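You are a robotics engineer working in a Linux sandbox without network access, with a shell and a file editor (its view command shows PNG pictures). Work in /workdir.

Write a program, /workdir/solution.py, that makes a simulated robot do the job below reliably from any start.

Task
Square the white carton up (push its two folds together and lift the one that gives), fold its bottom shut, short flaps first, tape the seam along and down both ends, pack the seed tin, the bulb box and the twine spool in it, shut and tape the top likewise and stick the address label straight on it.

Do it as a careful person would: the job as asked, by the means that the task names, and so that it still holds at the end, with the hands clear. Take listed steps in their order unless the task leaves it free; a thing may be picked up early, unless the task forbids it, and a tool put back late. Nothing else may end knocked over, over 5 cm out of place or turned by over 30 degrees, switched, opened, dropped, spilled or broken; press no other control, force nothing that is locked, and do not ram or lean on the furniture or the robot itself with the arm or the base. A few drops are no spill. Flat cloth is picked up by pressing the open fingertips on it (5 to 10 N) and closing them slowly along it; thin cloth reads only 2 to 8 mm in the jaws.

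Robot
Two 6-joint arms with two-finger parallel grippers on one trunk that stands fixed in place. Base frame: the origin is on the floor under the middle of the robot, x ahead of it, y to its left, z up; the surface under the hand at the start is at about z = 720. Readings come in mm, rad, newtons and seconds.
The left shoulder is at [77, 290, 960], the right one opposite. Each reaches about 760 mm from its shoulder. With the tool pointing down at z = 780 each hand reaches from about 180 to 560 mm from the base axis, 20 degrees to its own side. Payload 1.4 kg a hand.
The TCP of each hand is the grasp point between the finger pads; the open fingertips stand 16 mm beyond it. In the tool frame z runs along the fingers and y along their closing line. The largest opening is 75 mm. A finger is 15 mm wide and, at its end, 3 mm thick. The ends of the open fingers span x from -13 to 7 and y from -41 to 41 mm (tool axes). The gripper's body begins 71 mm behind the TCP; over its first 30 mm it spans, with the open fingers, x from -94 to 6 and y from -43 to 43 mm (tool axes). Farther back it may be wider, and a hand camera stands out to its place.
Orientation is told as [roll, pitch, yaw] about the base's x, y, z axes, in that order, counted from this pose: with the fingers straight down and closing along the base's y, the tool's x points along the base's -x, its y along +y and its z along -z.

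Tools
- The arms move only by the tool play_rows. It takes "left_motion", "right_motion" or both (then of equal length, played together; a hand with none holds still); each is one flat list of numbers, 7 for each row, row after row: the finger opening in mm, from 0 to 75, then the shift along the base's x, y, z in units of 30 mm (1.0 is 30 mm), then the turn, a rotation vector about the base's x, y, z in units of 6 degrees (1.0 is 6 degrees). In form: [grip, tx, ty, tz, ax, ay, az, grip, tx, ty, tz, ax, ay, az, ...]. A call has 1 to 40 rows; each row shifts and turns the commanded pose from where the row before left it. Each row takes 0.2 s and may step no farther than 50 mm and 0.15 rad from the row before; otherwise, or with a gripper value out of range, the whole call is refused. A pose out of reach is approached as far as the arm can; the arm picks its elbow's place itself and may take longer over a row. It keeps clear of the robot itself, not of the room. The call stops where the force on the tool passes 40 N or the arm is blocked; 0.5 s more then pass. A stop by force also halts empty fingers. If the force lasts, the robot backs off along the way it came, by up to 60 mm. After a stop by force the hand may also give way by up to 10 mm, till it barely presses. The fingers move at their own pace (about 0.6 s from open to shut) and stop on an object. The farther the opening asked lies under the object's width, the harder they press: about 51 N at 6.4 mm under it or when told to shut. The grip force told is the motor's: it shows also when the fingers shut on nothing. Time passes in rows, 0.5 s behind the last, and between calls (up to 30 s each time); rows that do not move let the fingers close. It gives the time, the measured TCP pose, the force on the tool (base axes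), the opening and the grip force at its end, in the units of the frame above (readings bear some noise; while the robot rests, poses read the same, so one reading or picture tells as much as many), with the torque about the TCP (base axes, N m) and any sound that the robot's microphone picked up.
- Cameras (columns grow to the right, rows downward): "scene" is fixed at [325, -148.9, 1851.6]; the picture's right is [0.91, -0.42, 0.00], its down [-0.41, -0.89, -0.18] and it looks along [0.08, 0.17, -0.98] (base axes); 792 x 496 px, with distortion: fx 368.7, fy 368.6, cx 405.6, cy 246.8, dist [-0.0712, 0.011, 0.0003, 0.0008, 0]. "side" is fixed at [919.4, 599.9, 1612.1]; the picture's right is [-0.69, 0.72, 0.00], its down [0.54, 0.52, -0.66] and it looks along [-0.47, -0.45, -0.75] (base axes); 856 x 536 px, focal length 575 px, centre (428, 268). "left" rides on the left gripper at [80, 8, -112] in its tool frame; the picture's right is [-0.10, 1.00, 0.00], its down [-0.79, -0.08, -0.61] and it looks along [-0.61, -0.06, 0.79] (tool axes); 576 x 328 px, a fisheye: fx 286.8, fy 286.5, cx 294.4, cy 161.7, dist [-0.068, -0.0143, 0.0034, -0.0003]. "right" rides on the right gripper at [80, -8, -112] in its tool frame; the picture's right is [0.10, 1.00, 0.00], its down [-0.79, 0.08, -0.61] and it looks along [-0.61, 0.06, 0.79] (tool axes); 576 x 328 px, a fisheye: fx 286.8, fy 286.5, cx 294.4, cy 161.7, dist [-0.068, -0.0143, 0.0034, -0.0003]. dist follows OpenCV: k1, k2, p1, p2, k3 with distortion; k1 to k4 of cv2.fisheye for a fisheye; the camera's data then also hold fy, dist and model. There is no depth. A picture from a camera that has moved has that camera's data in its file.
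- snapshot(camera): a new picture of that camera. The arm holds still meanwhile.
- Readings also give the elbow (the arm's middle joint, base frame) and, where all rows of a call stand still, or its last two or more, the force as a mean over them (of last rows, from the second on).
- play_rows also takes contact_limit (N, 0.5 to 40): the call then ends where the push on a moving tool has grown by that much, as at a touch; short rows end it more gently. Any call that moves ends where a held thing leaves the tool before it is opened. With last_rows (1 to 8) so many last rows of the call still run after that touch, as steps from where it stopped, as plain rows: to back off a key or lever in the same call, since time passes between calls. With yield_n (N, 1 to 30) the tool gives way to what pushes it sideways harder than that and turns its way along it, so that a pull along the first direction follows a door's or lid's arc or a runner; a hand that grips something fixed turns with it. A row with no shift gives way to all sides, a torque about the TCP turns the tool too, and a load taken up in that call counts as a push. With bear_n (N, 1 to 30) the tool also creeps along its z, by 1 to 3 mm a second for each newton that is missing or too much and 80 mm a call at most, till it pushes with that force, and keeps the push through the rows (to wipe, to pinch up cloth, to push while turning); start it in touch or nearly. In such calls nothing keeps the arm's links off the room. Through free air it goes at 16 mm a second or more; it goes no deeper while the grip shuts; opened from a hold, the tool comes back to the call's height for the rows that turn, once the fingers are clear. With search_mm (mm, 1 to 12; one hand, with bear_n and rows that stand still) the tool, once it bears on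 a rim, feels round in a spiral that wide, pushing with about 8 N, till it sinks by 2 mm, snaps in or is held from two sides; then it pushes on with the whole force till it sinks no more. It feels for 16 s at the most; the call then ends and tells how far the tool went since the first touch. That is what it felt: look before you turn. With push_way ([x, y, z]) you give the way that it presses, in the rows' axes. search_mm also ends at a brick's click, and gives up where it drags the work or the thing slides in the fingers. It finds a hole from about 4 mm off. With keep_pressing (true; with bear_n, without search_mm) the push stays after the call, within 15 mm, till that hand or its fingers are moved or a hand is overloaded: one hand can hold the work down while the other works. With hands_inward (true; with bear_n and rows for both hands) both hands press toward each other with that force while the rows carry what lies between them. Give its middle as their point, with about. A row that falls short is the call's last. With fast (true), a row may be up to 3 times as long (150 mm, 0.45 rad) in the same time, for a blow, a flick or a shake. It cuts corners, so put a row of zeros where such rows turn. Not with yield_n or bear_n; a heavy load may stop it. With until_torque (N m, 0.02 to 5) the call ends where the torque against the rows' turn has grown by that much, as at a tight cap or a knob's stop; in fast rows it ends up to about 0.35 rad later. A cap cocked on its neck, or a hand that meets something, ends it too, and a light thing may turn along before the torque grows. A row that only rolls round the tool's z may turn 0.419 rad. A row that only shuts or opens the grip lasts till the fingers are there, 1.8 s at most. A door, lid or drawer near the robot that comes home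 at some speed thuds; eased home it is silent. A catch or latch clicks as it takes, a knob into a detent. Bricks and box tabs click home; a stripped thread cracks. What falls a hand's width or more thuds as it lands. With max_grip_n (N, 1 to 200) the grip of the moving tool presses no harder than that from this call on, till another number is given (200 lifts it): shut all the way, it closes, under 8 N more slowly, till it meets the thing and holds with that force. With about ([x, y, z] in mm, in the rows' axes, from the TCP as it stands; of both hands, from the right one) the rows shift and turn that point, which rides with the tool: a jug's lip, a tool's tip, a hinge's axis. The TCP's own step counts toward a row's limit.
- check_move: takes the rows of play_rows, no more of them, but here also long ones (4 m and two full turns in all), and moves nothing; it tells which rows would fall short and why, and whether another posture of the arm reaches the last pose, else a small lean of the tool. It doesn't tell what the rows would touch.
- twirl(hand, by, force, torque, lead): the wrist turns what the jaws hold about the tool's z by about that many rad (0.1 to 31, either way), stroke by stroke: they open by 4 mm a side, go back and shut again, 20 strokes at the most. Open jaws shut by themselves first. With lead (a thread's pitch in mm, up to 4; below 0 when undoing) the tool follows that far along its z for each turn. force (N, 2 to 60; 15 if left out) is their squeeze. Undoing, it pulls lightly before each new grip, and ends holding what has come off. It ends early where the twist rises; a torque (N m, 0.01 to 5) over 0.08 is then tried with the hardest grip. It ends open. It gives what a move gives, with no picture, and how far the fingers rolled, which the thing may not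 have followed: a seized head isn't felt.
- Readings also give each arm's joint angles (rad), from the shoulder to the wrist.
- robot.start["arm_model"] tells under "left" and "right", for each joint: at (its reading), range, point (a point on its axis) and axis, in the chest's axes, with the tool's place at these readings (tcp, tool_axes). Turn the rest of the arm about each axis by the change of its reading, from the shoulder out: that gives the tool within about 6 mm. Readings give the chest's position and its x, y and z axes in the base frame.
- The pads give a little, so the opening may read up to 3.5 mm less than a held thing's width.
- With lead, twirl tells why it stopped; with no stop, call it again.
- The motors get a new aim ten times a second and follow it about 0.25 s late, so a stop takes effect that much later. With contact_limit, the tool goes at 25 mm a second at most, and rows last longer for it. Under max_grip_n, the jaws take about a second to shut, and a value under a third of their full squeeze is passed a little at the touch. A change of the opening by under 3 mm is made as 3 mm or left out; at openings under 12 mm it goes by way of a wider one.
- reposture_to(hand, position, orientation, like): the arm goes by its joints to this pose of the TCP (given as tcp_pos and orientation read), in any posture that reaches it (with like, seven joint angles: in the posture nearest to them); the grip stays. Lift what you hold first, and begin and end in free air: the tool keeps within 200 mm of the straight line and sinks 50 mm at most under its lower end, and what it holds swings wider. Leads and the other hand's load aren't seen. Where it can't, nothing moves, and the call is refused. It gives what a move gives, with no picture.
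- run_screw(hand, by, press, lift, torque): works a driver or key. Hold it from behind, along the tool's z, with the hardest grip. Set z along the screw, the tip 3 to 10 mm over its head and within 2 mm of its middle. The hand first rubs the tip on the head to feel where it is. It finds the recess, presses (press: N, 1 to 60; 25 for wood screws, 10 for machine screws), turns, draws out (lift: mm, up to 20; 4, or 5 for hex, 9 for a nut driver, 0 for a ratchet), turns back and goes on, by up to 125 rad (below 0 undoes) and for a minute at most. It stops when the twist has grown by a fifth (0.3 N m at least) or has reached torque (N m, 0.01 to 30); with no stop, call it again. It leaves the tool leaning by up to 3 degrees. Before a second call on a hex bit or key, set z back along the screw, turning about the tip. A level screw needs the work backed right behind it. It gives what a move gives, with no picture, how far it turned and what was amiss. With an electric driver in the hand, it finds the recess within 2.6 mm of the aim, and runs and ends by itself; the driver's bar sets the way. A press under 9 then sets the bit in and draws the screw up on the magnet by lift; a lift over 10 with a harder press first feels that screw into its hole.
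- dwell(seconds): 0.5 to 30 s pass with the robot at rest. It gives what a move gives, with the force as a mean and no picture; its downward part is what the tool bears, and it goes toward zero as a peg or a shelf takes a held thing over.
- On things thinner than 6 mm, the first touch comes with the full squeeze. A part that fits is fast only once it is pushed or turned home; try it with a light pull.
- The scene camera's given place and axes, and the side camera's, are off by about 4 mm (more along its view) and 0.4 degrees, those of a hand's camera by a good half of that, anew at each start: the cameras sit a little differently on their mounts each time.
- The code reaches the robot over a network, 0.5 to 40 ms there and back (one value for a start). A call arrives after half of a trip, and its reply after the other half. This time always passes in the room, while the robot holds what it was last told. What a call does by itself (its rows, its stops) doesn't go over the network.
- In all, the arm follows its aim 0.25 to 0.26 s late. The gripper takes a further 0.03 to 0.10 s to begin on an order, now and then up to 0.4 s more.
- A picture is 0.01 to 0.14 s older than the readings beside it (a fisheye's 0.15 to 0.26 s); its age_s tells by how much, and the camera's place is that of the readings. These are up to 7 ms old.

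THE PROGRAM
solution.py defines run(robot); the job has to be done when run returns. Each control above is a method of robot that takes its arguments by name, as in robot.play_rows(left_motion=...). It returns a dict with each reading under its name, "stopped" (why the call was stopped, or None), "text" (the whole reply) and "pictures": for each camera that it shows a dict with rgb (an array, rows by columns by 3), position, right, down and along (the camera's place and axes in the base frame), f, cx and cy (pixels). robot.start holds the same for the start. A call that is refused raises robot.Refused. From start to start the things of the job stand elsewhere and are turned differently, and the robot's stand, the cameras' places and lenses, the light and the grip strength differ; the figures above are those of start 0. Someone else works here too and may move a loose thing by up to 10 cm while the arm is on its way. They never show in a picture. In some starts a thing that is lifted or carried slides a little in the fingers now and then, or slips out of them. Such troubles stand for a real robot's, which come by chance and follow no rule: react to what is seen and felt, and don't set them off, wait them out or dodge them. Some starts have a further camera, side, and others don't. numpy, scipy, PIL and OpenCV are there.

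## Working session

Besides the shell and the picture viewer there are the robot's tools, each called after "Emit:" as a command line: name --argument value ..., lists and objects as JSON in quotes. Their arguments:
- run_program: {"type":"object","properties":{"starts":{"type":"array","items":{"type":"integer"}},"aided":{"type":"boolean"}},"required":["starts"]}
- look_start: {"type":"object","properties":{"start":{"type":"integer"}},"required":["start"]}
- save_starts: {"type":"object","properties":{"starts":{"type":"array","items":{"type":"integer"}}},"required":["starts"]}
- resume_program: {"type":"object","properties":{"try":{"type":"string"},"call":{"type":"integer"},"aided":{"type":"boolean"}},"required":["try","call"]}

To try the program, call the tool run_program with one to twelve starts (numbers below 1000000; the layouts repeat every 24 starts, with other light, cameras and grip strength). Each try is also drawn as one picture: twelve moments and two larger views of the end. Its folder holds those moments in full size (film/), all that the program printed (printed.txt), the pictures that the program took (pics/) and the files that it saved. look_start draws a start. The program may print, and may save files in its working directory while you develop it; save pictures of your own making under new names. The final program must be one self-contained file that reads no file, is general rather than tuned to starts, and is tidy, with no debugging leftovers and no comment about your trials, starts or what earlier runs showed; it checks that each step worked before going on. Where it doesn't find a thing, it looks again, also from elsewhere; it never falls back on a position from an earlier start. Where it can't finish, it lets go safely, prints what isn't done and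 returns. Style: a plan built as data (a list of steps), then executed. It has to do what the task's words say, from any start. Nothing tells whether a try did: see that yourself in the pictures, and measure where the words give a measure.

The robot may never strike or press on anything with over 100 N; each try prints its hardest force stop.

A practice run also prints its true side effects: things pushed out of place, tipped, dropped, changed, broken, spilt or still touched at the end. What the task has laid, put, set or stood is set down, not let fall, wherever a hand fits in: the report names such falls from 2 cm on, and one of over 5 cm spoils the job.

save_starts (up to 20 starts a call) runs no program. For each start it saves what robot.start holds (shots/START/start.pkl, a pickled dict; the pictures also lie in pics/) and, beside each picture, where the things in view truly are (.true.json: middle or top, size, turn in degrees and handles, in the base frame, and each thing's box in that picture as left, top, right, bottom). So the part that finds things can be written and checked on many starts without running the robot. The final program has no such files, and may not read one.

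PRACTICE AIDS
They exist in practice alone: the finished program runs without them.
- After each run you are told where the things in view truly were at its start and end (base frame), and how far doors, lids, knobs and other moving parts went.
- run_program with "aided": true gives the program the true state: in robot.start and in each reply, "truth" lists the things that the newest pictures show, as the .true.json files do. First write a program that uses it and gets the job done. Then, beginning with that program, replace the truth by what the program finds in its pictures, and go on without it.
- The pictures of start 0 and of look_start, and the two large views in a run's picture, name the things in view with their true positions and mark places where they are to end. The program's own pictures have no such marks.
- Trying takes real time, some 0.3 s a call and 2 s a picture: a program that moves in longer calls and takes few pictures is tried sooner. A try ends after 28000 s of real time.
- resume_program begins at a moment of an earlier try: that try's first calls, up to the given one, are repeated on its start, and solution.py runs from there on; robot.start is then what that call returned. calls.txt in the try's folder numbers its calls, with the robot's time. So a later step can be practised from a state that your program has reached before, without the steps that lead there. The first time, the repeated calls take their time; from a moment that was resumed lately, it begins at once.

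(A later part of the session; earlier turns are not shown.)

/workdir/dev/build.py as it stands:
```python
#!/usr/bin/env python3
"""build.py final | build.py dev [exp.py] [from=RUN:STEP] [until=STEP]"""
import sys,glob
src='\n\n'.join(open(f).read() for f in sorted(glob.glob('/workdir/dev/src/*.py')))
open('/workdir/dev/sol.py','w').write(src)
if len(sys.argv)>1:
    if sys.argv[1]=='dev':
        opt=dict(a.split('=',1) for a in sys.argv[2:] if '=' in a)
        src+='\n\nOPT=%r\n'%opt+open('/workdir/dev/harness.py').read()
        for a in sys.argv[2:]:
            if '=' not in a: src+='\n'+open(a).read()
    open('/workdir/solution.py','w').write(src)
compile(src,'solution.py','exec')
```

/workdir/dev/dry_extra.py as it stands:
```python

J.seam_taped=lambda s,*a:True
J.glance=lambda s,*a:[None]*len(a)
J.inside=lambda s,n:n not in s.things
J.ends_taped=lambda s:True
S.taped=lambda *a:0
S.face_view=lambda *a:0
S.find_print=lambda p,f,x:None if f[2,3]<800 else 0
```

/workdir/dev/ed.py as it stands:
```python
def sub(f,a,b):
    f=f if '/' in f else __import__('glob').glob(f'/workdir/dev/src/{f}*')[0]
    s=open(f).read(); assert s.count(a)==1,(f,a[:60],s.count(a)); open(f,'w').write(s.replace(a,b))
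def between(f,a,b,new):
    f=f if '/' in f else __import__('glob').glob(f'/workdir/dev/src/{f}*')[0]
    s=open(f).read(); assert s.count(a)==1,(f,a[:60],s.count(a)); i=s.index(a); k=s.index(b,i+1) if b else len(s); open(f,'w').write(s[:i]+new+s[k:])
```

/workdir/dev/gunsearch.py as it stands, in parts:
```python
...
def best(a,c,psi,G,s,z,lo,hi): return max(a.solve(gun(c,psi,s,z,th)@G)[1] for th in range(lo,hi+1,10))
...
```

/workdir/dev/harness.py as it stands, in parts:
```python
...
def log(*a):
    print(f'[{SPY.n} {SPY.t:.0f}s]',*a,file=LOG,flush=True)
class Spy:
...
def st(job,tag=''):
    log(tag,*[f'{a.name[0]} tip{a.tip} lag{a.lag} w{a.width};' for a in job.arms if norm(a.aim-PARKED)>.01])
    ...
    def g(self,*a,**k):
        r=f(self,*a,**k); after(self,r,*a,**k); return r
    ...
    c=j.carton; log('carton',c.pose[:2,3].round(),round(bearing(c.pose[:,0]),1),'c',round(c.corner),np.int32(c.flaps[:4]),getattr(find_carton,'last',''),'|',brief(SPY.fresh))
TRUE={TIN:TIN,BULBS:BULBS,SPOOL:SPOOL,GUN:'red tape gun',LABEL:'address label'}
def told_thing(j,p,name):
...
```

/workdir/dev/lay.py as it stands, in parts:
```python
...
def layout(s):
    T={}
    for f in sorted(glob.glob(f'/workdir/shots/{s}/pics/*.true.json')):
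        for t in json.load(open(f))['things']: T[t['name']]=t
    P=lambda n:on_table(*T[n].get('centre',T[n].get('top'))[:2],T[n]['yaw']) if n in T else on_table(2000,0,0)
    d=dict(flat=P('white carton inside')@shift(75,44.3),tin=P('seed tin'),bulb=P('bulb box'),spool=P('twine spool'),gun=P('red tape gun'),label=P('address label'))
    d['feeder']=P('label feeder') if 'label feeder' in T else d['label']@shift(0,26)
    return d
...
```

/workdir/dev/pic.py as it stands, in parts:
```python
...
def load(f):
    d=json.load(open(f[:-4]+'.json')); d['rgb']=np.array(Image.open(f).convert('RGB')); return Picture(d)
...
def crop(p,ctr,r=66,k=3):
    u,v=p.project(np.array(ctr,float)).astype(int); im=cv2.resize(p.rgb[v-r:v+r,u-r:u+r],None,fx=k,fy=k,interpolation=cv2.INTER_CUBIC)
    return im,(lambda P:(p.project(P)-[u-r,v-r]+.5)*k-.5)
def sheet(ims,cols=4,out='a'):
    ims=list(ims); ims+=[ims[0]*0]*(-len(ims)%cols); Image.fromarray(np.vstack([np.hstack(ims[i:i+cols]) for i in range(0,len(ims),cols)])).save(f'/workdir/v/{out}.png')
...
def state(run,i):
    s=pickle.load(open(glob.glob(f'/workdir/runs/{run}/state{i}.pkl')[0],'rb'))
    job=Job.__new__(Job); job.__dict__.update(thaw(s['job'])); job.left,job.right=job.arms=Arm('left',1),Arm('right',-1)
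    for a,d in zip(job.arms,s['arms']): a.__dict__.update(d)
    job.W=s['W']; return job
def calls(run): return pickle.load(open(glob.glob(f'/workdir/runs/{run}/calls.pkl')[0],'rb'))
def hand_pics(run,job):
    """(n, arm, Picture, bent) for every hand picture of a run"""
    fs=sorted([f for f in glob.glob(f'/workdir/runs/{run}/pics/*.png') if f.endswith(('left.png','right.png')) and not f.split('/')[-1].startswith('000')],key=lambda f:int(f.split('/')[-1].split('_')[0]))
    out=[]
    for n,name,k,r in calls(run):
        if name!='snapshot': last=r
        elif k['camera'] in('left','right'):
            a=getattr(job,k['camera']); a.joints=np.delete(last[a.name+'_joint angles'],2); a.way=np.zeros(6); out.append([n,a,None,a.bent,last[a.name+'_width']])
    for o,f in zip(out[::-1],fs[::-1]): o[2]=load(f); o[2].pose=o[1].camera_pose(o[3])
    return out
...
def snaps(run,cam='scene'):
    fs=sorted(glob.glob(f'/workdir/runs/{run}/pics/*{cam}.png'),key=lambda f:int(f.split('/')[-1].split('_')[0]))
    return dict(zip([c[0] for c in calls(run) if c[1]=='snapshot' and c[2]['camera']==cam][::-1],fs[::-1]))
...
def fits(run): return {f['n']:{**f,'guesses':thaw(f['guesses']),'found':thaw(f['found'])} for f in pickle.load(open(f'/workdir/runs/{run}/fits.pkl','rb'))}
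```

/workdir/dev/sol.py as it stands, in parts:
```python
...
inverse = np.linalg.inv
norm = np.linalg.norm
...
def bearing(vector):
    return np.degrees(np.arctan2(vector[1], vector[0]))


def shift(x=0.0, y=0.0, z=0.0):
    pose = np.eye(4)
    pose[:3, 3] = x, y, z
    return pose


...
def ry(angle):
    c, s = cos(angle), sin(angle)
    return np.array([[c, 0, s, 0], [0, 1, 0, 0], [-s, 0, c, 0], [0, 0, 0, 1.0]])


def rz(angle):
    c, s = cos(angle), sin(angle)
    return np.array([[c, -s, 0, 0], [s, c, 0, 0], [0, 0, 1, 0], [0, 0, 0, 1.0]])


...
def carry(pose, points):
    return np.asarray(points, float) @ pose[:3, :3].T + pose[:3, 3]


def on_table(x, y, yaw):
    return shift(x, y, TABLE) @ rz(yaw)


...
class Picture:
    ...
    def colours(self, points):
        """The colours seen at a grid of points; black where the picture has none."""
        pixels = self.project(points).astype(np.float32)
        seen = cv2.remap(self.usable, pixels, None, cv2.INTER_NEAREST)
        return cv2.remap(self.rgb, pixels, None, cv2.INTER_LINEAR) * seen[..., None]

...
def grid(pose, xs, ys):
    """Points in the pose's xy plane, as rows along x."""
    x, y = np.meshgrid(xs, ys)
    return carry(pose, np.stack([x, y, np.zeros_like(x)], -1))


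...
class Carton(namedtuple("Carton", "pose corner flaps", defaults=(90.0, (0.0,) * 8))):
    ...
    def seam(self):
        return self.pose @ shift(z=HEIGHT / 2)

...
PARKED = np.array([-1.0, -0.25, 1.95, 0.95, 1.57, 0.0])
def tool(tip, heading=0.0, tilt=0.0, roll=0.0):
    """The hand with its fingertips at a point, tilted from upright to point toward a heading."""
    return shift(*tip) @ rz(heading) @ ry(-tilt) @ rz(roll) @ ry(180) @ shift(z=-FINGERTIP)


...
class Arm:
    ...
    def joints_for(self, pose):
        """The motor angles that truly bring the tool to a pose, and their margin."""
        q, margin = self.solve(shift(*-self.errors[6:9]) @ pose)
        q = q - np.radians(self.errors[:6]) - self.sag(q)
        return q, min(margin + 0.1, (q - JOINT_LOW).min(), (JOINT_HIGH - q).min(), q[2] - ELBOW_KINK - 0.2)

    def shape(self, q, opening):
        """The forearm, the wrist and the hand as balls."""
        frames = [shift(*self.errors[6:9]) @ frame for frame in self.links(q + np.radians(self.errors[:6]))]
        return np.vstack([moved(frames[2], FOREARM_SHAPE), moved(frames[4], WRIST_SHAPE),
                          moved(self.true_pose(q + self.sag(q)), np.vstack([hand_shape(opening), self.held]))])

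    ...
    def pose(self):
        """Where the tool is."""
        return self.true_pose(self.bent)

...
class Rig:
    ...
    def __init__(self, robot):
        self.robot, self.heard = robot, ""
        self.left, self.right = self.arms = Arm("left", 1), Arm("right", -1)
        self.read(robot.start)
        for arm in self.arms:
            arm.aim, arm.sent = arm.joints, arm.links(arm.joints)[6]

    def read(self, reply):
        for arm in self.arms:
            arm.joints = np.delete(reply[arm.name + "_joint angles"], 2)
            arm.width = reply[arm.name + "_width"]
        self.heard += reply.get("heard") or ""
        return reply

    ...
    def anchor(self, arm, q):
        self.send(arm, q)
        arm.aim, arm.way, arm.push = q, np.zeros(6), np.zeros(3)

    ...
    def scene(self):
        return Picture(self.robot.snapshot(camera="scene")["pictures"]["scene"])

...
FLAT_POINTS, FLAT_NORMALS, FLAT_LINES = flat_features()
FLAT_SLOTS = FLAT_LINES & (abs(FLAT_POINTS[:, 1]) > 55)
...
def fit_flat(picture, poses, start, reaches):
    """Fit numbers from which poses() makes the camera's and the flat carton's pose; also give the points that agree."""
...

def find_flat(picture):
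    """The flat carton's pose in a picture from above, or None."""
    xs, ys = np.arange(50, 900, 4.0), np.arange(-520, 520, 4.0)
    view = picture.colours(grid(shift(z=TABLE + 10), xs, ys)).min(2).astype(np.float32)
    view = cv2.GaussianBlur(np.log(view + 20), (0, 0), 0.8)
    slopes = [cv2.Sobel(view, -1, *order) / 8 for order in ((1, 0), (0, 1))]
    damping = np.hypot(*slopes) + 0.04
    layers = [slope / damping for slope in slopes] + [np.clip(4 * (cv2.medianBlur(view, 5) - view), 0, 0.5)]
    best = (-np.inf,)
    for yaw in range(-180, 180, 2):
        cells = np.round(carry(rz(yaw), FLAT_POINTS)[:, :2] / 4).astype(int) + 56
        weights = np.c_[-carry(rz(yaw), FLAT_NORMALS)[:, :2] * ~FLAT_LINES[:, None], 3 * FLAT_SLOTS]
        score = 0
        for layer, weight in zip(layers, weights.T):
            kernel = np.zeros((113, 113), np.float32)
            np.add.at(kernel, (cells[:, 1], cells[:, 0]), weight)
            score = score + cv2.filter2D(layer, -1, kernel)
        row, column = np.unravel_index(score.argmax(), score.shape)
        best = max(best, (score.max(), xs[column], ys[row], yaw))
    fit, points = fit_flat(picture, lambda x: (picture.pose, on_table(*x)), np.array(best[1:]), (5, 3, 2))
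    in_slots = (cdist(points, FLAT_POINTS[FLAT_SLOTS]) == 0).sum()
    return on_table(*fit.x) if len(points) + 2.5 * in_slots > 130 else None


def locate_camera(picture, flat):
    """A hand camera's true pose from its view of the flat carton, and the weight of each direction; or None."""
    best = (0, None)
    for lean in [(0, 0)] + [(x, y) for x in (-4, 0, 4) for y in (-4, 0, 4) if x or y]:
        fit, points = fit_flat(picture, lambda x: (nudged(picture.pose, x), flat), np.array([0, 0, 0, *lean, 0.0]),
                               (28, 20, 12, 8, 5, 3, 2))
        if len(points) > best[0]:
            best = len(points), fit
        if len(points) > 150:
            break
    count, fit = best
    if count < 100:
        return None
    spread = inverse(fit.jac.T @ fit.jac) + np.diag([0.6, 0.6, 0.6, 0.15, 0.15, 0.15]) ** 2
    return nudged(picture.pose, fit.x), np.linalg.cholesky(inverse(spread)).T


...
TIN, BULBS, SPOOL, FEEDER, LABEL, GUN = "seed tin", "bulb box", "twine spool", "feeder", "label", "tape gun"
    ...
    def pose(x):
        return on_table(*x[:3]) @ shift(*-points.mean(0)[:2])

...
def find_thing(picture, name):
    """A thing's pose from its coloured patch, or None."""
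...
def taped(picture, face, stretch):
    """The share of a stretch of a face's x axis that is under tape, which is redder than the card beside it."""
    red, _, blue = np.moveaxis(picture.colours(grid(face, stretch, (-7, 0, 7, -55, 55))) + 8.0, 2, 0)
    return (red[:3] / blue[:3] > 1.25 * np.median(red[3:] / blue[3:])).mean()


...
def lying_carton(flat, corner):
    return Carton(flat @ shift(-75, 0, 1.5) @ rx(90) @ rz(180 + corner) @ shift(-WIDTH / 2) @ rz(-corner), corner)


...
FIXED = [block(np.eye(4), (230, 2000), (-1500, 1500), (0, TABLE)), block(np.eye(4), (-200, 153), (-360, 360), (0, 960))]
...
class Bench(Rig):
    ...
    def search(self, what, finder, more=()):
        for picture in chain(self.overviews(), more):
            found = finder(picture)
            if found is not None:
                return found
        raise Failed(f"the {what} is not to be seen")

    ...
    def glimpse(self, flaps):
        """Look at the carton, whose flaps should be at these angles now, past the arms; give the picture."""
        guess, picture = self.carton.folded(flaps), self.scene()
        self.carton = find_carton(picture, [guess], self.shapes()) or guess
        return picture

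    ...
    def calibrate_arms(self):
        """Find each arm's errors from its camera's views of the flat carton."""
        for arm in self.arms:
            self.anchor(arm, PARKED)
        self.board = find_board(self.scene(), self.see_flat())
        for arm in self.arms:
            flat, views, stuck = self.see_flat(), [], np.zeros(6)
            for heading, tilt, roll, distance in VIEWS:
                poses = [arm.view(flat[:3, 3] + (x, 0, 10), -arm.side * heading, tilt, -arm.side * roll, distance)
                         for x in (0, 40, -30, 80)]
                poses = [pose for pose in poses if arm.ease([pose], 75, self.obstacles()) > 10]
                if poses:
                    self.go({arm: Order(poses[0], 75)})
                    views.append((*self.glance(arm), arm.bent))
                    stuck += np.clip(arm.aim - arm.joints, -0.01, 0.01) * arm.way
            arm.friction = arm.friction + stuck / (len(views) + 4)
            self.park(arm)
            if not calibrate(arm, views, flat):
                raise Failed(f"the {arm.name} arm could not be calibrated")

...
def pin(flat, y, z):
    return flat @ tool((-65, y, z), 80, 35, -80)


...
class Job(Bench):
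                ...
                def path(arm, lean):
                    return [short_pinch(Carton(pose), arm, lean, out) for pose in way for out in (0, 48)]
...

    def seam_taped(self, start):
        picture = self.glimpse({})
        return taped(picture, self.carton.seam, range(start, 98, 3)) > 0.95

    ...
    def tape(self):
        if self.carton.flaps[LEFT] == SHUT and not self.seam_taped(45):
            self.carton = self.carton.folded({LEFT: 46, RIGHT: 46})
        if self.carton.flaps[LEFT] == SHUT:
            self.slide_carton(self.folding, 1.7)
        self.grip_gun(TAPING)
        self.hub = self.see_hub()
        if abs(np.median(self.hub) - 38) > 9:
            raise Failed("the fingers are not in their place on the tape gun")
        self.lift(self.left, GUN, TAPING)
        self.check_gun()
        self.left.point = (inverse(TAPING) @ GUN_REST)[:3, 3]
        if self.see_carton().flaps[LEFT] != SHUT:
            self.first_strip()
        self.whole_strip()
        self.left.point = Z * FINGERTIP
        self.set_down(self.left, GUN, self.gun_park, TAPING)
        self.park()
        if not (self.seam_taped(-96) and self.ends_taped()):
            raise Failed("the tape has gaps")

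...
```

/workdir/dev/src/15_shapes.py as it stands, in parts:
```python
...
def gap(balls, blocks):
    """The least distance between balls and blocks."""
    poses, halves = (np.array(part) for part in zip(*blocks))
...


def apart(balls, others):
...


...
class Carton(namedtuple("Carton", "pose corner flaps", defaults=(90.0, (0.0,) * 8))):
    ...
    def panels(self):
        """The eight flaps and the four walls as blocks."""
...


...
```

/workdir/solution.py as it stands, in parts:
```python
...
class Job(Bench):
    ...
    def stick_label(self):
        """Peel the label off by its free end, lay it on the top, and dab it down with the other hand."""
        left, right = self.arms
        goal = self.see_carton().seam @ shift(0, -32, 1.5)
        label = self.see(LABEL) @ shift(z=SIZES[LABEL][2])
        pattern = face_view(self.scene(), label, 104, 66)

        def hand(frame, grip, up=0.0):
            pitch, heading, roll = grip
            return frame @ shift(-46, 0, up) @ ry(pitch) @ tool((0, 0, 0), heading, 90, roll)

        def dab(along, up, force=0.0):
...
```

```bash
cd /workdir/dev && python3 - <<'EOF'
from ed import *
sub('30','''def find_flat(picture):
    """The flat carton's pose in a picture from above, or None."""
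''','''def locate_flat(picture, rescale):
    """In a picture from above: the camera's pose, its distance fitted if so asked, and the flat carton's; or None, None."""
''')
between('30','''    fit, points = fit_flat(picture, lambda x: (picture.pose, on_table(*x))''','''def locate_camera''','''
    def poses(x):
        return picture.pose @ shift(z=rescale * x[3]), on_table(*x[:3])
    fit, points = fit_flat(picture, poses, np.r_[best[1:], 0], (5, 3, 2))
    in_slots = (cdist(points, FLAT_POINTS[FLAT_SLOTS]) == 0).sum()
    return poses(fit.x) if len(points) + 2.5 * in_slots > 130 else (None, None)


def find_flat(picture):
    return locate_flat(picture, False)[1]


''')
sub('20','''        self.robot, self.heard = robot, ""
''','''        self.robot, self.heard = robot, ""
        self.scene_pose = None      # the scene camera's, once it is known better than told
''')
sub('20','''["pictures"]["scene"])''','''["pictures"]["scene"], self.scene_pose)''')
sub('50','''        """Find each arm's errors from its camera's views of the flat carton."""
        for arm in self.arms:
            self.anchor(arm, PARKED)
''','''        """Find the scene camera's distance and each arm's errors from views of the flat carton, whose size is known."""
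        for arm in self.arms:
            self.anchor(arm, PARKED)
        self.scene_pose = self.search("flat carton", lambda picture: locate_flat(picture, True)[0])
''')
EOF
python3 build.py; cat > d20.py <<'EOF'
from pic import *
from lay import layout
for s in (8,20,105,115,107):
    L=layout(s); r=sorted(glob.glob(f'/workdir/runs/09[1479]_start{s}')); S=snaps(r[-1].split('/')[-1]); p=load(S[min(S)])
    p.pose=locate_flat(p,True)[0]; f=find_flat(p)
    T={TIN:L['tin'],BULBS:L['bulb'],SPOOL:L['spool'],GUN:L['gun']@shift(141,-50),LABEL:L['label']}
    print(s,f[:2,3],[(t[:2,3].round(),(lambda f:None if f is None else (f-t)[:2,3].round())(find_thing(p,n))) for n,t in T.items()])
EOF
python3 d20.py | sed 's/array//g'; ./lg 099_start114 13 14; ./lg 099_start114 23; ./lg 099_start110 7 8;  ./lg 099_start101 16 17; grep -h TROUBLE -B1 ../runs/099_start117/log.txt | cut -c1-120
```

```text
8 [496.8  26.1] [(([ 451., -278.]), ([-11.,   7.])), (([ 532., -479.]), ([-10.,   9.])), (([502., 512.]), ([-17.,   8.])), (([2141.,  -50.]), ([-1385.,   367.])), (([ 565., -285.]), ([-12.,   9.]))]
20 [511.4  71.8] [(([ 421., -210.]), ([-2.,  0.])), (([ 541., -355.]), ([-3., -1.])), (([385., 500.]), ([2., 1.])), (([2141.,  -50.]), ([-1398.,   353.])), (([ 630., -208.]), ([-3., -1.]))]
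105 [476.5 -19.3] [(([ 467., -377.]), ([2., 8.])), (([ 556., -482.]), ([1., 9.])), (([499., 547.]), ([-1.,  9.])), (([2141.,  -50.]), ([-1395.,   319.])), (([ 635., -251.]), ([-1.,  7.]))]
115 [510.4  37.2] [(([ 418., -224.]), ([2., 6.])), (([ 420., -497.]), ([2., 8.])), (([372., 351.]), ([0., 5.])), (([2141.,  -50.]), ([-1418.,   322.])), (([ 604., -345.]), ([0., 7.]))]
107 [494.   26.8] [(([ 407., -241.]), ([ 3., -1.])), (([ 490., -412.]), ([ 3., -1.])), (([489., 561.]), ([ 6., -3.])), (([714., 347.]), ([7., 0.])), (([ 598., -231.]), ([ 3., -1.]))]
[261] == 13
[262] see [565 500] -44 | 
[273] hub [32.5 31 29.8 29.2 29.2 29.8 31.5] 
[276] hub [32.8 31 29.8 29.2 29.2 29.8 31.5] 0.0
[277] [499 64] 48.9 c 89 [84 47 73 50] [55] | fb=45 [499 63 891] y-131.0 lb=87
[281] [500 65] 48.9 c 89 [90 90 90 90] [29] | [500 63 891] y-131.0
[285] hub [32.8 31 29.8 29.2 29.2 49.5 31.2] 0.0
[286] rise 11.5
[287] rise 8.0
[296] touch -3.0
[300] hub [28.2 25.5 23.5 22.8 23 43.8 27] 6.25
[300] TROUBLE the tape gun has slid in the fingers ['tape:1828', 'whole_strip:1786', 'check_gun:1397']
[314] taped 1.0
[316] see [569 499] -43 | 
[325] hub [32.5 31 29.8 29.2 29.2 30.5 31.5] 0.0
[328] hub [32.8 30.8 29.8 29 28.8 30.2 31.2] 0.25
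[329] [500 65] 48.5 c 90 [90 90 90 90] [36] | [500 63 891] y-131.0
[331] touch -3.7
[335] hub [32.8 31 29.8 29 28.8 49.5 31] 0.25
[340] rise 11.8
[342] rise 7.4
[357] [491 65] 52.5 c 90 [90 90 90 90] [28] | [491 64 891] y-127.0
[357] taped 1.0
[361] taped 1.0
[361] taped 1.0
[365] == 14
[571] == 23
[572] see [570 496] -44 | 
[586] hub [32.5 31.5 30.8 30.8 31 31.5 32.2] 1.0
[589] hub [32.5 31.5 30.8 30.8 31 31.2 32.2] 0.0
[590] [482 64] 52.8 c 90 [83 47 71 49] [57] | bt=44 [484 63 728] y-127.0 lt=87
[594] [484 65] 52.8 c 90 [90 90 90 90] [29] | 
[598] hub [29.2 28.5 28 28.2 28.8 29.5 31.5] 2.5
[599] rise 9.9
[600] rise 7.9
[609] touch -3.4
[613] hub [29.2 28.8 28.2 28.2 28.8 29.5 31.5] 2.5
[618] rise 9.9
[620] rise 7.2
[620] TROUBLE no tape comes off the gun ['tape:1828', 'whole_strip:1795', 'run_out:1743']
[634] taped 0.8
[644] hub [33.8 32.8 32 31.8 31.8 32.5 32.8] 1.25
[647] hub [33.8 32.8 32.2 31.8 31.8 32.2 32.8] 0.0
[656] hub [33.8 32.8 32.2 31.8 31.8 51.8 32.8] 0.0
[657] rise 10.4
[658] rise 8.1
[667] touch -3.6
[671] hub [34 33.2 32.2 31.8 31.8 51.8 32.5] 0.0
[676] rise 9.9
[678] rise 7.1
[693] taped 1.0
[697] taped 1.0
[697] taped 1.0
[701] == 24
[723] == 25
[725] see [538 -271] -16 | address label [540 -270 795] y-106.0
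[734] print None address label [512 45 890] y-38.0 t52
[749] [489 72] 53.7 c 90 [90 90 90 90] [32] | 
[749] print 0 address label [514 55 826] y-36.0
[750] == end 26
[135] == 7
[136] flat
[138] touch -0.0
[160] flat
[160] TROUBLE the carton did not open ['square_up:1533']
[163] flat
[174] touch 0.6
[191] [558 140] 82.9 c 78 [0 -1 0 4] [76] | [516 162 799] y-97.0
[192] == 8
[362] == 16
[363] [476 1] 83.4 c 90 [-1 -1 0 0] [55] | [477 2 728] y-97.0
[373] [442 -25] 40.6 c 90 [0 -1 -2 1] [52] | [442 -24 728] y-140.0
[374] False bulb box [507 -502 740] y-162.0 seed tin [462 -367 734] y19.0 twine spool [431 410 740] y-136.0
[375] see [461 -369] 20 | seed tin [462 -367 734] y19.0
[384] TROUBLE the seed tin is not in the fingers ['pack:1907', 'pick:1343', 'close_on:1314']
[391] [442 -25] 40.6 c 90 [0 -1 -2 1] [53] | [442 -24 728] y-140.0
[392] False bulb box [507 -502 740] y-162.0 seed tin [489 -301 734] y20.0 twine spool [431 410 740] y-136.0
[393] see [488 -303] 20 | seed tin [489 -301 734] y20.0
[411] [437 -22] 40.4 c 90 [-1 -1 -2 1] [53] | [438 -21 728] y-140.0
[411] True bulb box [507 -502 740] y-162.0 seed tin [444 36 741] y41.0 twine spool [431 410 740] y-136.0
[412] == 17
[92 149s] STOP stopped in row 6 (left hand): the held thing left the tool; the commanded pose is now the measured one
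[94 150s] TROUBLE stopped in row 6 (left hand): the held thing left the tool; the commanded pose is now the  ['park_gun:
--
[329 773s] hub [33.  33.5 34.8 35.2 35.  35.8 35.2] 3.75
[329 773s] TROUBLE the tape gun has slid in the fingers ['tape:1827', 'first_strip:1771', 'check_gun:1397']
--
[659 1634s] hub [35.5 36.  35.8 36.  36.2 35.8 34.8] 3.75
[659 1634s] TROUBLE the tape gun has slid in the fingers ['tape:1828', 'whole_strip:1786', 'check_gun:1397']
```

```bash
cd /workdir/dev && cat > d21.py <<'EOF'
from pic import *
import re,os
ims=[]
for r in sorted(glob.glob('/workdir/runs/'+sys.argv[1])):
    run=os.path.basename(r); log=open(r+'/log.txt').read(); S=snaps(run); F=fits(run)
    hubs=[round(float(np.median([float(v) for v in h.split()])),0) for h in re.findall(r'hub \[([^\]]*)\]',log)]
    print(run,hubs)
    for n,v in re.findall(r'\[(\d+) \d+s\] taped (\S+)',log):
        n=int(n)
        if n in F and n in S:
            c=F[n]['found'] or F[n]['guesses'][0]; p=load(S[n])
            im=np.uint8(p.colours(grid(c.seam,np.arange(-120,120,1.4),np.arange(-90,90,1.4)))).copy()
            cv2.putText(im,f'{run[-3:]} {n} {v}',(2,10),0,.35,(0,0,255)); ims.append(im)
sheet(ims,6)
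EOF
python3 d21.py '099_*'
```

```text
099_start100 [34.0, 34.0, 34.0, 34.0, 36.0, 36.0, 36.0, 36.0]
099_start101 [34.0, 34.0, 34.0, 34.0, 36.0, 36.0, 36.0, 36.0]
099_start102 [37.0, 36.0, 36.0, 37.0, 37.0, 37.0, 37.0, 37.0]
099_start103 [32.0, 32.0, 32.0, 32.0, 34.0, 34.0, 34.0, 34.0]
099_start107 []
099_start110 [40.0, 40.0, 40.0, 40.0, 42.0, 42.0, 42.0, 42.0]
099_start112 [38.0, 38.0, 38.0, 38.0, 36.0, 35.0, 35.0, 35.0]
099_start113 [37.0, 36.0, 35.0, 35.0, 36.0, 36.0, 36.0, 33.0]
099_start114 [30.0, 30.0, 31.0, 26.0, 30.0, 30.0, 31.0, 32.0, 31.0, 29.0, 29.0, 32.0, 32.0, 33.0, 32.0]
099_start116 [34.0, 34.0, 34.0, 34.0, 36.0, 36.0, 36.0, 36.0]
099_start117 [38.0, 39.0, 35.0, 40.0, 40.0, 40.0, 41.0, 40.0, 39.0, 40.0, 36.0, 38.0, 38.0, 38.0]
099_start119 [39.0, 39.0, 39.0, 39.0, 38.0, 39.0, 39.0, 39.0]
```

View /workdir/v/a.png

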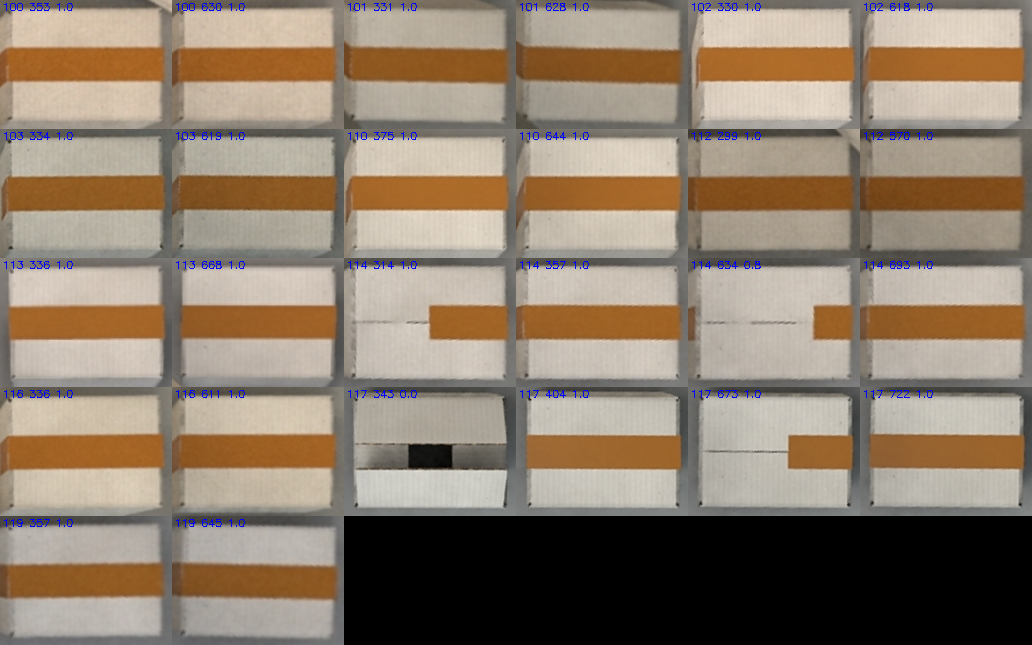

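```bash
cd /workdir/dev && cat > d22.py <<'EOF'
from pic import *
import re,os
for r in sorted(glob.glob('/workdir/runs/099_*')+glob.glob('/workdir/runs/097_start111')):
    run=os.path.basename(r)
    if not os.path.exists(r+'/state8.pkl'): continue
    j=state(run,7); log=open(r+'/log.txt').read(); st={int(b):int(a) for a,b in re.findall(r'\[(\d+) \d+s\] == step (\d+)',log)}
    best=None
    for n,name,k,rp in calls(run):
        if st[7]<n<st[8] and name=='play_rows' and (best is None or rp['right_tcp_pos'][1]>best[1]['right_tcp_pos'][1]): best=n,rp
    n,rp=best; sh=[a.shape(np.delete(rp[a.name+'_joint angles'],2),rp[a.name+'_width']) for a in j.arms]
    c=lying_carton(j.flat,135)
    print(run,n,'stop' if rp['stopped'] else '',round(apart(*sh)),[round(gap(sh[0],[p])) for p in c.panels()[:4]],np.round(rp['left_ft_force']),np.round(rp['right_ft_force']),np.degrees(np.delete(rp['left_joint angles'],2)).round())
EOF
python3 d22.py; sed -n '/def hand_shape/,/^$/p' src/15_shapes.py
```

```text
097_start111 135  43 [124, 64, 30, 36] [ 4. -2. -4.] [-1. -2. -0.] [ 32.  17. 145. -15.  98. -71.]
099_start100 162  28 [94, -1, 12, 18] [4. 0. 7.] [-8. -9.  4.] [ 27.  32. 146. -34.  89. -76.]
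099_start101 122 stop 20 [93, 1, 3, 9] [ 0. -0.  0.] [ 5.  3. -1.] [ 42.  39. 128. -19. 107. -56.]
099_start102 141  29 [97, -3, 10, 17] [ 2.  4. 12.] [-10. -12.   6.] [ 20.  33. 144. -31.  84. -88.]
099_start103 138  26 [94, -3, 7, 13] [-1.  2. 17.] [-10. -12.   7.] [ 41.  38. 129. -19. 105. -56.]
099_start110 185  25 [91, -1, 8, 14] [ 0.  3. 18.] [-10. -14.   8.] [ 28.  36. 139. -27.  94. -73.]
099_start112 102  27 [94, -2, 10, 14] [ 1.  2. 13.] [ -8. -10.   5.] [ 44.  37. 131. -19. 107. -51.]
099_start113 128  27 [94, -3, 9, 15] [-1.  1. 14.] [ -9. -11.   6.] [ 43.  38. 130. -19. 105. -55.]
099_start114 119  28 [94, -2, 9, 13] [ 2.  3. 13.] [-11. -14.   7.] [ 23.  34. 141. -30.  85. -79.]
099_start116 144  25 [95, -2, 9, 15] [-0.  1. 14.] [-10. -12.   6.] [ 29.  34. 140. -29.  93. -73.]
099_start117 154  26 [93, -3, 9, 15] [ 1.  1. 12.] [ -9. -11.   6.] [ 26.  33. 142. -32.  91. -80.]
099_start119 155  25 [93, -2, 8, 13] [ 1.  1. 12.] [-10. -12.   6.] [ 37.  34. 138. -27.  98. -63.]
def hand_shape(opening):
    """The hand as balls in the tool frame."""
    parts = [beads((-44, 0, -112, 33), (-44, 0, -166, 36), 3), beads((-10, 0, -121, 7), (70, 0, -121, 8), 6),
             beads((87, -8, -121, 14), (87, 8, -121, 14), 2)]
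    parts += [beads((-80, y, z, 15), (-8, y, z, 15), 5) for y in (-30, 0, 30) for z in (-72, -90)]
    for s in (1, -1):
        parts.append(beads((-58, s * (58 - opening / 3), -76, 7), (-30, s * (58 - opening / 3), -76, 7), 3))
        for edge in ([(3, 14, 2), (3, 4, 3), (3, -8, 3), (1, -22, 5), (-3, -40, 9), (-6, -56, 12)],
                     [(-3, 14, 2), (-10, 6, 3), (-21, -9, 3), (-31, -27, 6), (-42, -45, 9), (-60, -56, 12)]):
            parts.append([(x, s * (opening / 2 + r), z, r) for x, z, r in edge])
    return np.vstack(parts)
```

```bash
cd /workdir/dev; python3 - <<'EOF'
from ed import *
sub('55','tool((-65, y, z), 80, 35, -80)','tool((-65, y, z), 80, 40, -80)')
sub('55','''    def seam_taped(self, start):
        picture = self.glimpse({})
        return taped(picture, self.carton.seam, range(start, 98, 3)) > 0.95''','''    def seam_taped(self, start, share):
        picture = self.glimpse({})
        return taped(picture, self.carton.seam, range(start, 98, 3)) > share''')
sub('55','self.seam_taped(45)','self.seam_taped(45, 0.5)')
sub('55','self.seam_taped(-96)','self.seam_taped(-96, 0.95)')
sub('55','np.median(self.hub) - 38) > 9','np.median(self.hub) - 38) > 10')
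EOF
python3 build.py; ./tr 099_start110 137 160; ./tr 099_start110 173 188; python3 - <<'EOF'
from pic import *
for run in ('099_start100','099_start101','099_start102','097_start106'):
    j=state(run,7); a=j.left
    for t in (35,40):
        q,m=a.joints_for(j.flat@tool((-65,-123,3),80,t,-80)); sh=a.shape(q,0); c=lying_carton(j.flat,135)
        q2,m2=a.joints_for(j.flat@tool((-65,-160,70),80,t,-80))
        print(run,t,round(m,2),[round(gap(sh,[p])) for p in c.panels()[:4]],round(gap(a.shape(q2,0),FIXED[1:])),round(m2,2))
EOF
```

```text
137 square_up 16 l [410 153 781] lag[-1 0 -1] a1 w0 r [476 -122 801] lag[-2 0 -1] a1 w70
138 touch 2 l [411 152 720] lag[3 0 0] a1 w0
139 pin_down 4 l [414 151 722] lag[0 1 -2] a0 w0
140 pin_down 7 l [422 148 729] lag[1 2 -1] a0 w0
142 pin_down 8 l [422 149 728] lag[1 1 1] a0 w0
144 pin_down 8 l [420 150 726] lag[2 0 2] a1 w0
146 pin_down 8 l [422 149 728] lag[1 1 0] a0 w0
148 pin_down 8 l [423 148 729] lag[0 2 -1] a0 w0
149 pin_down 9 l [435 147 728] lag[1 0 0] a0 w0
150 pin_down 11 l [432 146 722] lag[5 1 1] a1 w0
151 square_up 18 r [469 -122 719] lag[5 2 2] a1 w70
152 square_up 19 l [428 147 719] lag[9 0 5] a2 w0 r [481 -84 727] lag[-5 -23 -6] a4 w70
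154 square_up 21 r [531 153 808] lag[-2 -4 -3] a1 w70
155 square_up 23 r [498 0 855] lag[1 0 2] a1 w70
156 square_up 24 l [401 155 796] lag[-6 1 -6] a1 w0 r [499 -3 931] lag[-2 -5 -5] a1 w70
157 square_up 27 l [225 546 1005] lag[-2 -4 -4] a1 w0 r [229 -537 991] lag[-3 2 0] a1 w70
173 square_up 16 l [403 167 778] lag[2 -2 2] a1 w0 r [470 -109 802] lag[1 -1 -2] a0 w70
174 touch 2 l [408 164 721] lag[2 0 -1] a1 w0
175 pin_down 4 l [410 163 722] lag[0 1 -2] a0 w0
176 pin_down 7 l [419 161 730] lag[0 2 -1] a0 w0
178 pin_down 8 l [418 162 728] lag[1 0 0] a0 w0
180 pin_down 9 l [428 160 727] lag[3 0 2] a1 w0
181 pin_down 11 l [426 161 723] lag[6 -2 1] a1 w0
182 square_up 18 r [464 -111 719] lag[6 2 2] a1 w70
183 square_up 19 l [424 161 721] lag[9 -2 3] a2 w0 r [469 -94 722] lag[4 -1 -1] a1 w70
185 square_up 21 r [533 156 825] lag[-7 6 -21] a1 w70
186 square_up 23 r [493 12 853] lag[2 0 4] a1 w70
187 square_up 24 l [395 168 794] lag[-4 1 -4] a1 w0 r [496 9 926] lag[-2 -4 0] a1 w70
188 square_up 27 l [223 544 1002] lag[0 -2 -1] a1 w0 r [229 -535 991] lag[-2 0 0] a1 w70
099_start100 35 0.48 [97, -2, 11, 15] 71 0.35
099_start100 40 0.41 [98, -2, 19, 22] 51 0.27
099_start101 35 0.79 [97, -2, 11, 15] 67 0.68
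099_start101 40 0.72 [98, -2, 19, 22] 48 0.61
099_start102 35 0.51 [97, -2, 11, 15] 71 0.39
099_start102 40 0.45 [98, -2, 19, 22] 51 0.3
097_start106 35 0.44 [97, -2, 11, 15] 89 0.42
097_start106 40 0.45 [98, -2, 19, 22] 70 0.4
```

```bash
cd /workdir/runs && grep -H "TROUBLE" 08[5-9]*/log.txt 09*/log.txt | grep "held thing" | sed 's/log.txt:\[\([0-9]*\) [0-9]*s\] TROUBLE stopped in/\1/; s/: the held thing left the tool; the commanded pose is now the//; s/:[0-9]*//g' | cut -c1-150; grep -H "TEXT" 09*/log.txt | sed 's/log.txt//' | cut -c1-170 | tail -12
```

```text
087_start4/78 row 6 (right hand) ['make_room', 'shift_thing', 'pick', 'close_on', 'move']
087_start4/449 row 6 (left hand)  ['pack', 'pick', 'close_on', 'move']
091_start5/247 row 8 (left hand)  ['tape', 'take_gun', 'close_on', 'move']
094_start25/565 row 31 (left hand) ['tape', 'set_down', 'go', 'travel', 'move']
094_start37/76 row 14 (left hand) ['park_gun', 'set_down', 'go', 'travel', 'move']
094_start37/461 row 8 (left hand)  ['pack', 'lower_into', 'go', 'travel', 'move']
094_start41/440 row 6 (left hand)  ['pack', 'pick', 'close_on', 'move']
094_start42/82 row 8 (left hand)  ['park_gun', 'set_down', 'go', 'travel', 'move']
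094_start47/433 row 6 (left hand)  ['pack', 'pick', 'close_on', 'move']
094_start47/618 row 5 (left hand)  ['tape', 'set_down', 'move']
097_start109/80 row 6 (left hand)  ['park_gun', 'lift', 'move']
097_start109/331 row 9 (left hand)  ['tape', 'first_strip', 'go', 'travel', 'move']
097_start118/438 row 6 (right hand) ['pack', 'pick', 'lift', 'move']
099_start113/396 row 6 (right hand) ['pack', 'pick', 'lift', 'move']
099_start113/422 row 6 (right hand) ['pack', 'pick', 'lift', 'move']
099_start117/94 row 6 (left hand)  ['park_gun', 'lift', 'move']
094_start41/:[147 306s] TEXT ["right hand out of reach, approached as far as the arm can: row 1 (row 1: the arm can't take that pose from this posture; short by 0.0 mm an
094_start47/:[664 1657s] TEXT ["left hand out of reach, approached as far as the arm can: row 1 (row 1: the arm can't take that pose from this posture; short by 0.0 mm an
096_start100/:[81 118s] TEXT ['right hand out of reach, approached as far as the arm can: row 13 (row 13: the arm would meet the other arm; short by 13.0 mm and 0.035 rad
096_start100/:[87 121s] TEXT ['left hand out of reach, approached as far as the arm can: row 1 (row 1: the arm would meet the other arm; short by 9.0 mm and 0.052 rad)']
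096_start101/:[81 115s] TEXT ['right hand out of reach, approached as far as the arm can: row 13 (row 13: the arm would meet the other arm; short by 23.0 mm and 0.07 rad)
096_start39/:[81 116s] TEXT ['right hand out of reach, approached as far as the arm can: row 13 (row 13: the arm would meet the other arm; short by 22.0 mm and 0.07 rad)'
096_start43/:[81 119s] TEXT ['right hand out of reach, approached as far as the arm can: row 14 (row 14: the arm would meet the other arm; short by 15.0 mm and 0.052 rad)
097_start108/:[144 306s] TEXT ["right hand out of reach, approached as far as the arm can: row 1 (row 1: the arm can't take that pose from this posture; short by 0.0 mm a
097_start117/:[161 339s] TEXT ["left hand out of reach, approached as far as the arm can: row 1 (row 1: the arm can't take that pose from this posture; short by 0.0 mm an
099_start102/:[639 1590s] TEXT ["left hand out of reach, approached as far as the arm can: row 1 (row 1: the arm can't take that pose from this posture; short by 0.0 mm a
099_start113/:[148 307s] TEXT ["left hand out of reach, approached as far as the arm can: row 1 (row 1: the arm can't take that pose from this posture; short by 0.0 mm an
099_start117/:[174 370s] TEXT ["left hand out of reach, approached as far as the arm can: row 1 (row 1: the arm can't take that pose from this posture; short by 0.0 mm an
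```

```bash
cd /workdir/dev && cat > d23.py <<'EOF'
from pic import *
import os
for r in sorted(glob.glob('/workdir/runs/0[89]*_*')+glob.glob('/workdir/runs/1*_*')):
    run=os.path.basename(r)
    if not os.path.exists(r+'/calls.pkl') or 'held thing' not in open(r+'/log.txt').read(): continue
    C=calls(run)
    for i,(n,name,k,rp) in enumerate(C):
        if rp.get('stopped') and 'held thing' in rp['stopped']:
            s='left' if 'left hand' in rp['stopped'] else 'right'
            def near(cs):
                for c in cs:
                    T=[t for t in c[3].get('truth',[]) if t['name'] in('seed tin','bulb box','twine spool','red tape gun')] if c[1]=='snapshot' else []
                    T=[t for t in T if norm(np.subtract(t['centre'],rp[s+'_tcp_pos'])[:2])<130]
                    if T: t=min(T,key=lambda t:norm(np.subtract(t['centre'],rp[s+'_tcp_pos'])[:2])); return t['name'],t['centre'],t.get('tilt')
            print(run,n,s,np.round(rp[s+'_tcp_pos']),rp.get('heard'),near(C[i:i+6]))
EOF
python3 d23.py
```

```text
083_start13 364 right [437. -28. 813.] None ('bulb box', [427.0, -4.0, 759.0], 33)
087_start4 76 right [ 451. -293.  809.] None ('seed tin', [451.0, -280.0, 734.0], 0)
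087_start4 447 left [412. 453. 821.] None ('twine spool', [393.0, 451.0, 740.0], 0)
091_start5 245 left [501. 490. 838.] None ('red tape gun', [510.0, 468.0, 749.0], 0)
094_start25 563 left [496. 492. 829.] thud ('red tape gun', [601.0, 507.0, 769.0], 90)
094_start37 74 left [447. 495. 830.] None ('red tape gun', [482.0, 386.0, 749.0], 0)
094_start37 459 left [508. 311. 936.] None ('twine spool', [461.0, 389.0, 740.0], 0)
094_start41 438 left [385. 486. 821.] None ('twine spool', [381.0, 479.0, 740.0], 0)
094_start42 80 left [512. 424. 833.] None ('twine spool', [426.0, 424.0, 740.0], 0)
094_start47 431 left [413. 461. 824.] None ('twine spool', [396.0, 425.0, 740.0], 0)
094_start47 616 left [568. 499. 791.] None ('red tape gun', [612.0, 463.0, 749.0], 0)
097_start109 78 left [403. 174. 833.] None ('red tape gun', [441.0, 196.0, 749.0], 0)
097_start109 329 left [590. 418. 966.] None None
097_start118 436 right [ 429. -348.  815.] None ('seed tin', [415.0, -329.0, 734.0], 0)
099_start113 394 right [ 397. -515.  816.] None ('seed tin', [413.0, -521.0, 734.0], 0)
099_start113 420 right [ 396. -509.  816.] None ('seed tin', [414.0, -520.0, 734.0], 0)
099_start117 92 left [479. 274. 834.] None ('red tape gun', [522.0, 311.0, 749.0], 0)
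```

```bash
cd /workdir/dev && cat > d24.py <<'EOF'
from pic import *
import os,re
ims=[]
for r in sorted(glob.glob('/workdir/runs/'+sys.argv[1])):
    run=os.path.basename(r); log=open(r+'/log.txt').read()
    if '== end 26' not in log: continue
    F=fits(run); n=max(F); c=F[n]['found']; S=snaps(run); p=load(S[max(S)])
    m=re.findall(r'print (\S+) address label \[([^\]]*)\] y(\S+)',log)[-1]
    print(run,m[0],carry(inverse(c.seam),[float(v) for v in m[1].split()]),round(float(m[2])+90-bearing(c.seam[:,0]),1))
    ims.append(np.uint8(p.colours(grid(c.seam,np.arange(-120,120,1.4),np.arange(-90,90,1.4)))))
sheet(ims,6)
EOF
python3 d24.py '099_*'; python3 - <<'EOF'
from PIL import Image
a=Image.open('/workdir/v/a.png'); f=Image.open('/workdir/runs/099_start119/film.png'); print(f.size)
w,h=f.size; g=f.crop((0,int(h*0.58),w,h)); g=g.resize((a.width,int(g.height*a.width/g.width)))
o=Image.new('RGB',(a.width,a.height+g.height)); o.paste(a,(0,0)); o.paste(g,(0,a.height)); o.save('/workdir/v/a.png')
EOF
```

```text
099_start100 1 [ -0.6 -29.4   2. ] -0.4
099_start101 -1 [ -2.6 -32.7   2. ] -0.9
099_start102 -1 [  0.3 -31.7   2. ] -0.3
099_start103 0 [  3.5 -26.9   2. ] -0.2
099_start110 0 [ -4.7 -33.    2. ] -1.4
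099_start112 0 [ -3.3 -31.5   2. ] -0.3
099_start113 -1 [ -0.8 -30.5   2. ] -2.1
099_start114 0 [  0.9 -30.3   3. ] 0.3
099_start116 -1 [  3.6 -32.4   2. ] 0.6
099_start117 -2 [  1.7 -44.4   2. ] -1.5
099_start119 -1 [ -1.6 -30.6   2. ] 0.1
(1280, 1000)
```

View /workdir/v/a.png

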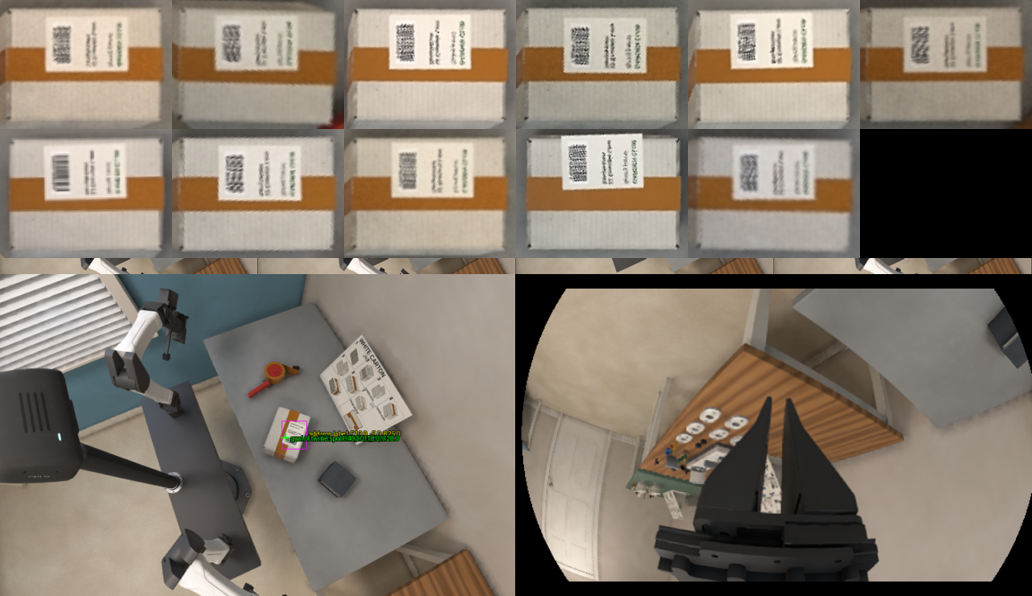

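```bash
cd /workdir/dev && python3 - <<'EOF'
from pic import *
run='099_start103'; j=state(run,2); S=snaps(run); p=load(S[min(S)]); b=j.board[0]
face=b.pose@shift(-b.half[0])@ry(-90)@rz(-90)
im=np.uint8(p.colours(grid(face,np.arange(-280,280,.55),np.arange(230,-170,-.55))))
Image.fromarray(im).save('/workdir/v/a.png')
T=json.load(open('/workdir/shots/103/pics/000_scene.true.json')); T=T if isinstance(T,list) else T.get('things',T)
print([t for t in T if 'label' in str(t)])
EOF
```

```text
[{'name': 'address label', 'centre': [545.0, -335.0, 795.0], 'size': [76.0, 114.0, 0.0], 'yaw': -88.0, 'tilt': 0, 'foot_top_z': [794.0, 796.0], 'box': [569, 188, 613, 243]}, {'name': 'label feeder', 'centre': [571.0, -334.0, 757.0], 'size': [120.0, 118.0, 75.0], 'yaw': -88.0, 'tilt': 0, 'foot_top_z': [720.0, 795.0], 'box': [557, 175, 623, 238]}]
```

View /workdir/v/a.png

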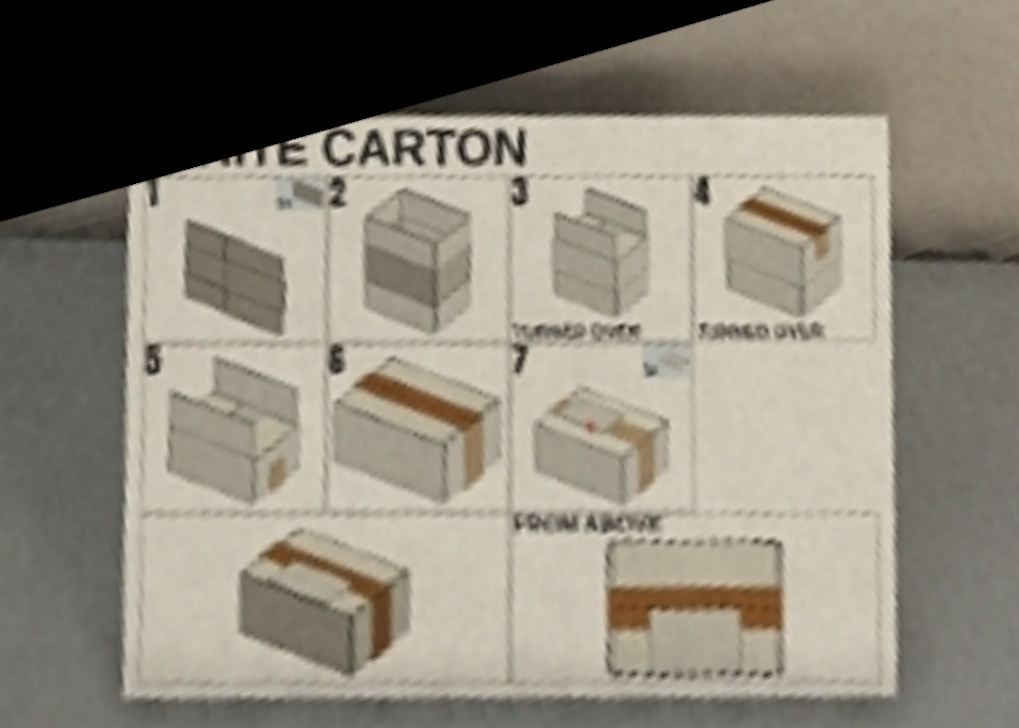

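```bash
cd /workdir/dev && python3 - <<'EOF'
from ed import *
sub('55','shift(0, -32, 1.5)','shift(0, -26, 1.5)')
EOF
python3 build.py final; cd ..; python3 -m pyflakes solution.py 2>&1 | head; awk 'length>120' solution.py | wc -l; awk 'length>130' solution.py | wc -l; wc -l solution.py; grep -n "open(\|pickle\|truth" solution.py; cd dev; OMP_NUM_THREADS=1 timeout 500 python3 dry.py 3 10 2>&1 | tail -8 | cut -c1-200
```

```text
python3.13: No module named pyflakes
23
5
2016 solution.py
start 10 475s cpu 12s goal y [110, 122, 125, 2] | 6.slide:0 gap 21; 6.slide:1469 r:m7 -0.11; 6.slide:1470 r:m7 -0.11; 6.slide:1472 r:m7 -0.11; 6.slide:4 gap 26; 6.slide:5 gap 55; 14.slide:1473 r:m7 -0
start 3 432s cpu 12s goal y [40, 20, 0, -25] | 6.slide:0 gap 61; 14.FAILED:1858 line the carton up the carton would not slide to its place;
```

```bash
cd /workdir/dev; grep -n "see_carton\|outcomes" dry.py; python3 - <<'EOF'
import re
s=open('dry.py').read()
print([l for l in s.split('\n') if 'see_carton' in l])
EOF
```

```text
40:        def see_carton(self): self.carton=self.carton._replace(corner=88 if self.carton.pose[2,2]>.5 else 79); return self.carton
['        def see_carton(self): self.carton=self.carton._replace(corner=88 if self.carton.pose[2,2]>.5 else 79); return self.carton']
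```

```bash
cd /workdir/dev && sed -i 's/def see_carton(self): self.carton=self.carton._replace(corner/def see_carton(self): self.carton,self.outcomes=(self.outcomes or [self.carton])[-1],[]; self.carton=self.carton._replace(corner/' dry.py && OMP_NUM_THREADS=1 timeout 500 python3 dry.py 3 2>&1 | tail -8 | cut -c1-200; python3 build.py final
```

```text
start 3 846s cpu 21s goal y [40, 20, 0, -25] | 6.slide:0 gap 61; 25.stick_label:1944 r:label 4; 25.stick_label:1945 r:label -2;
```

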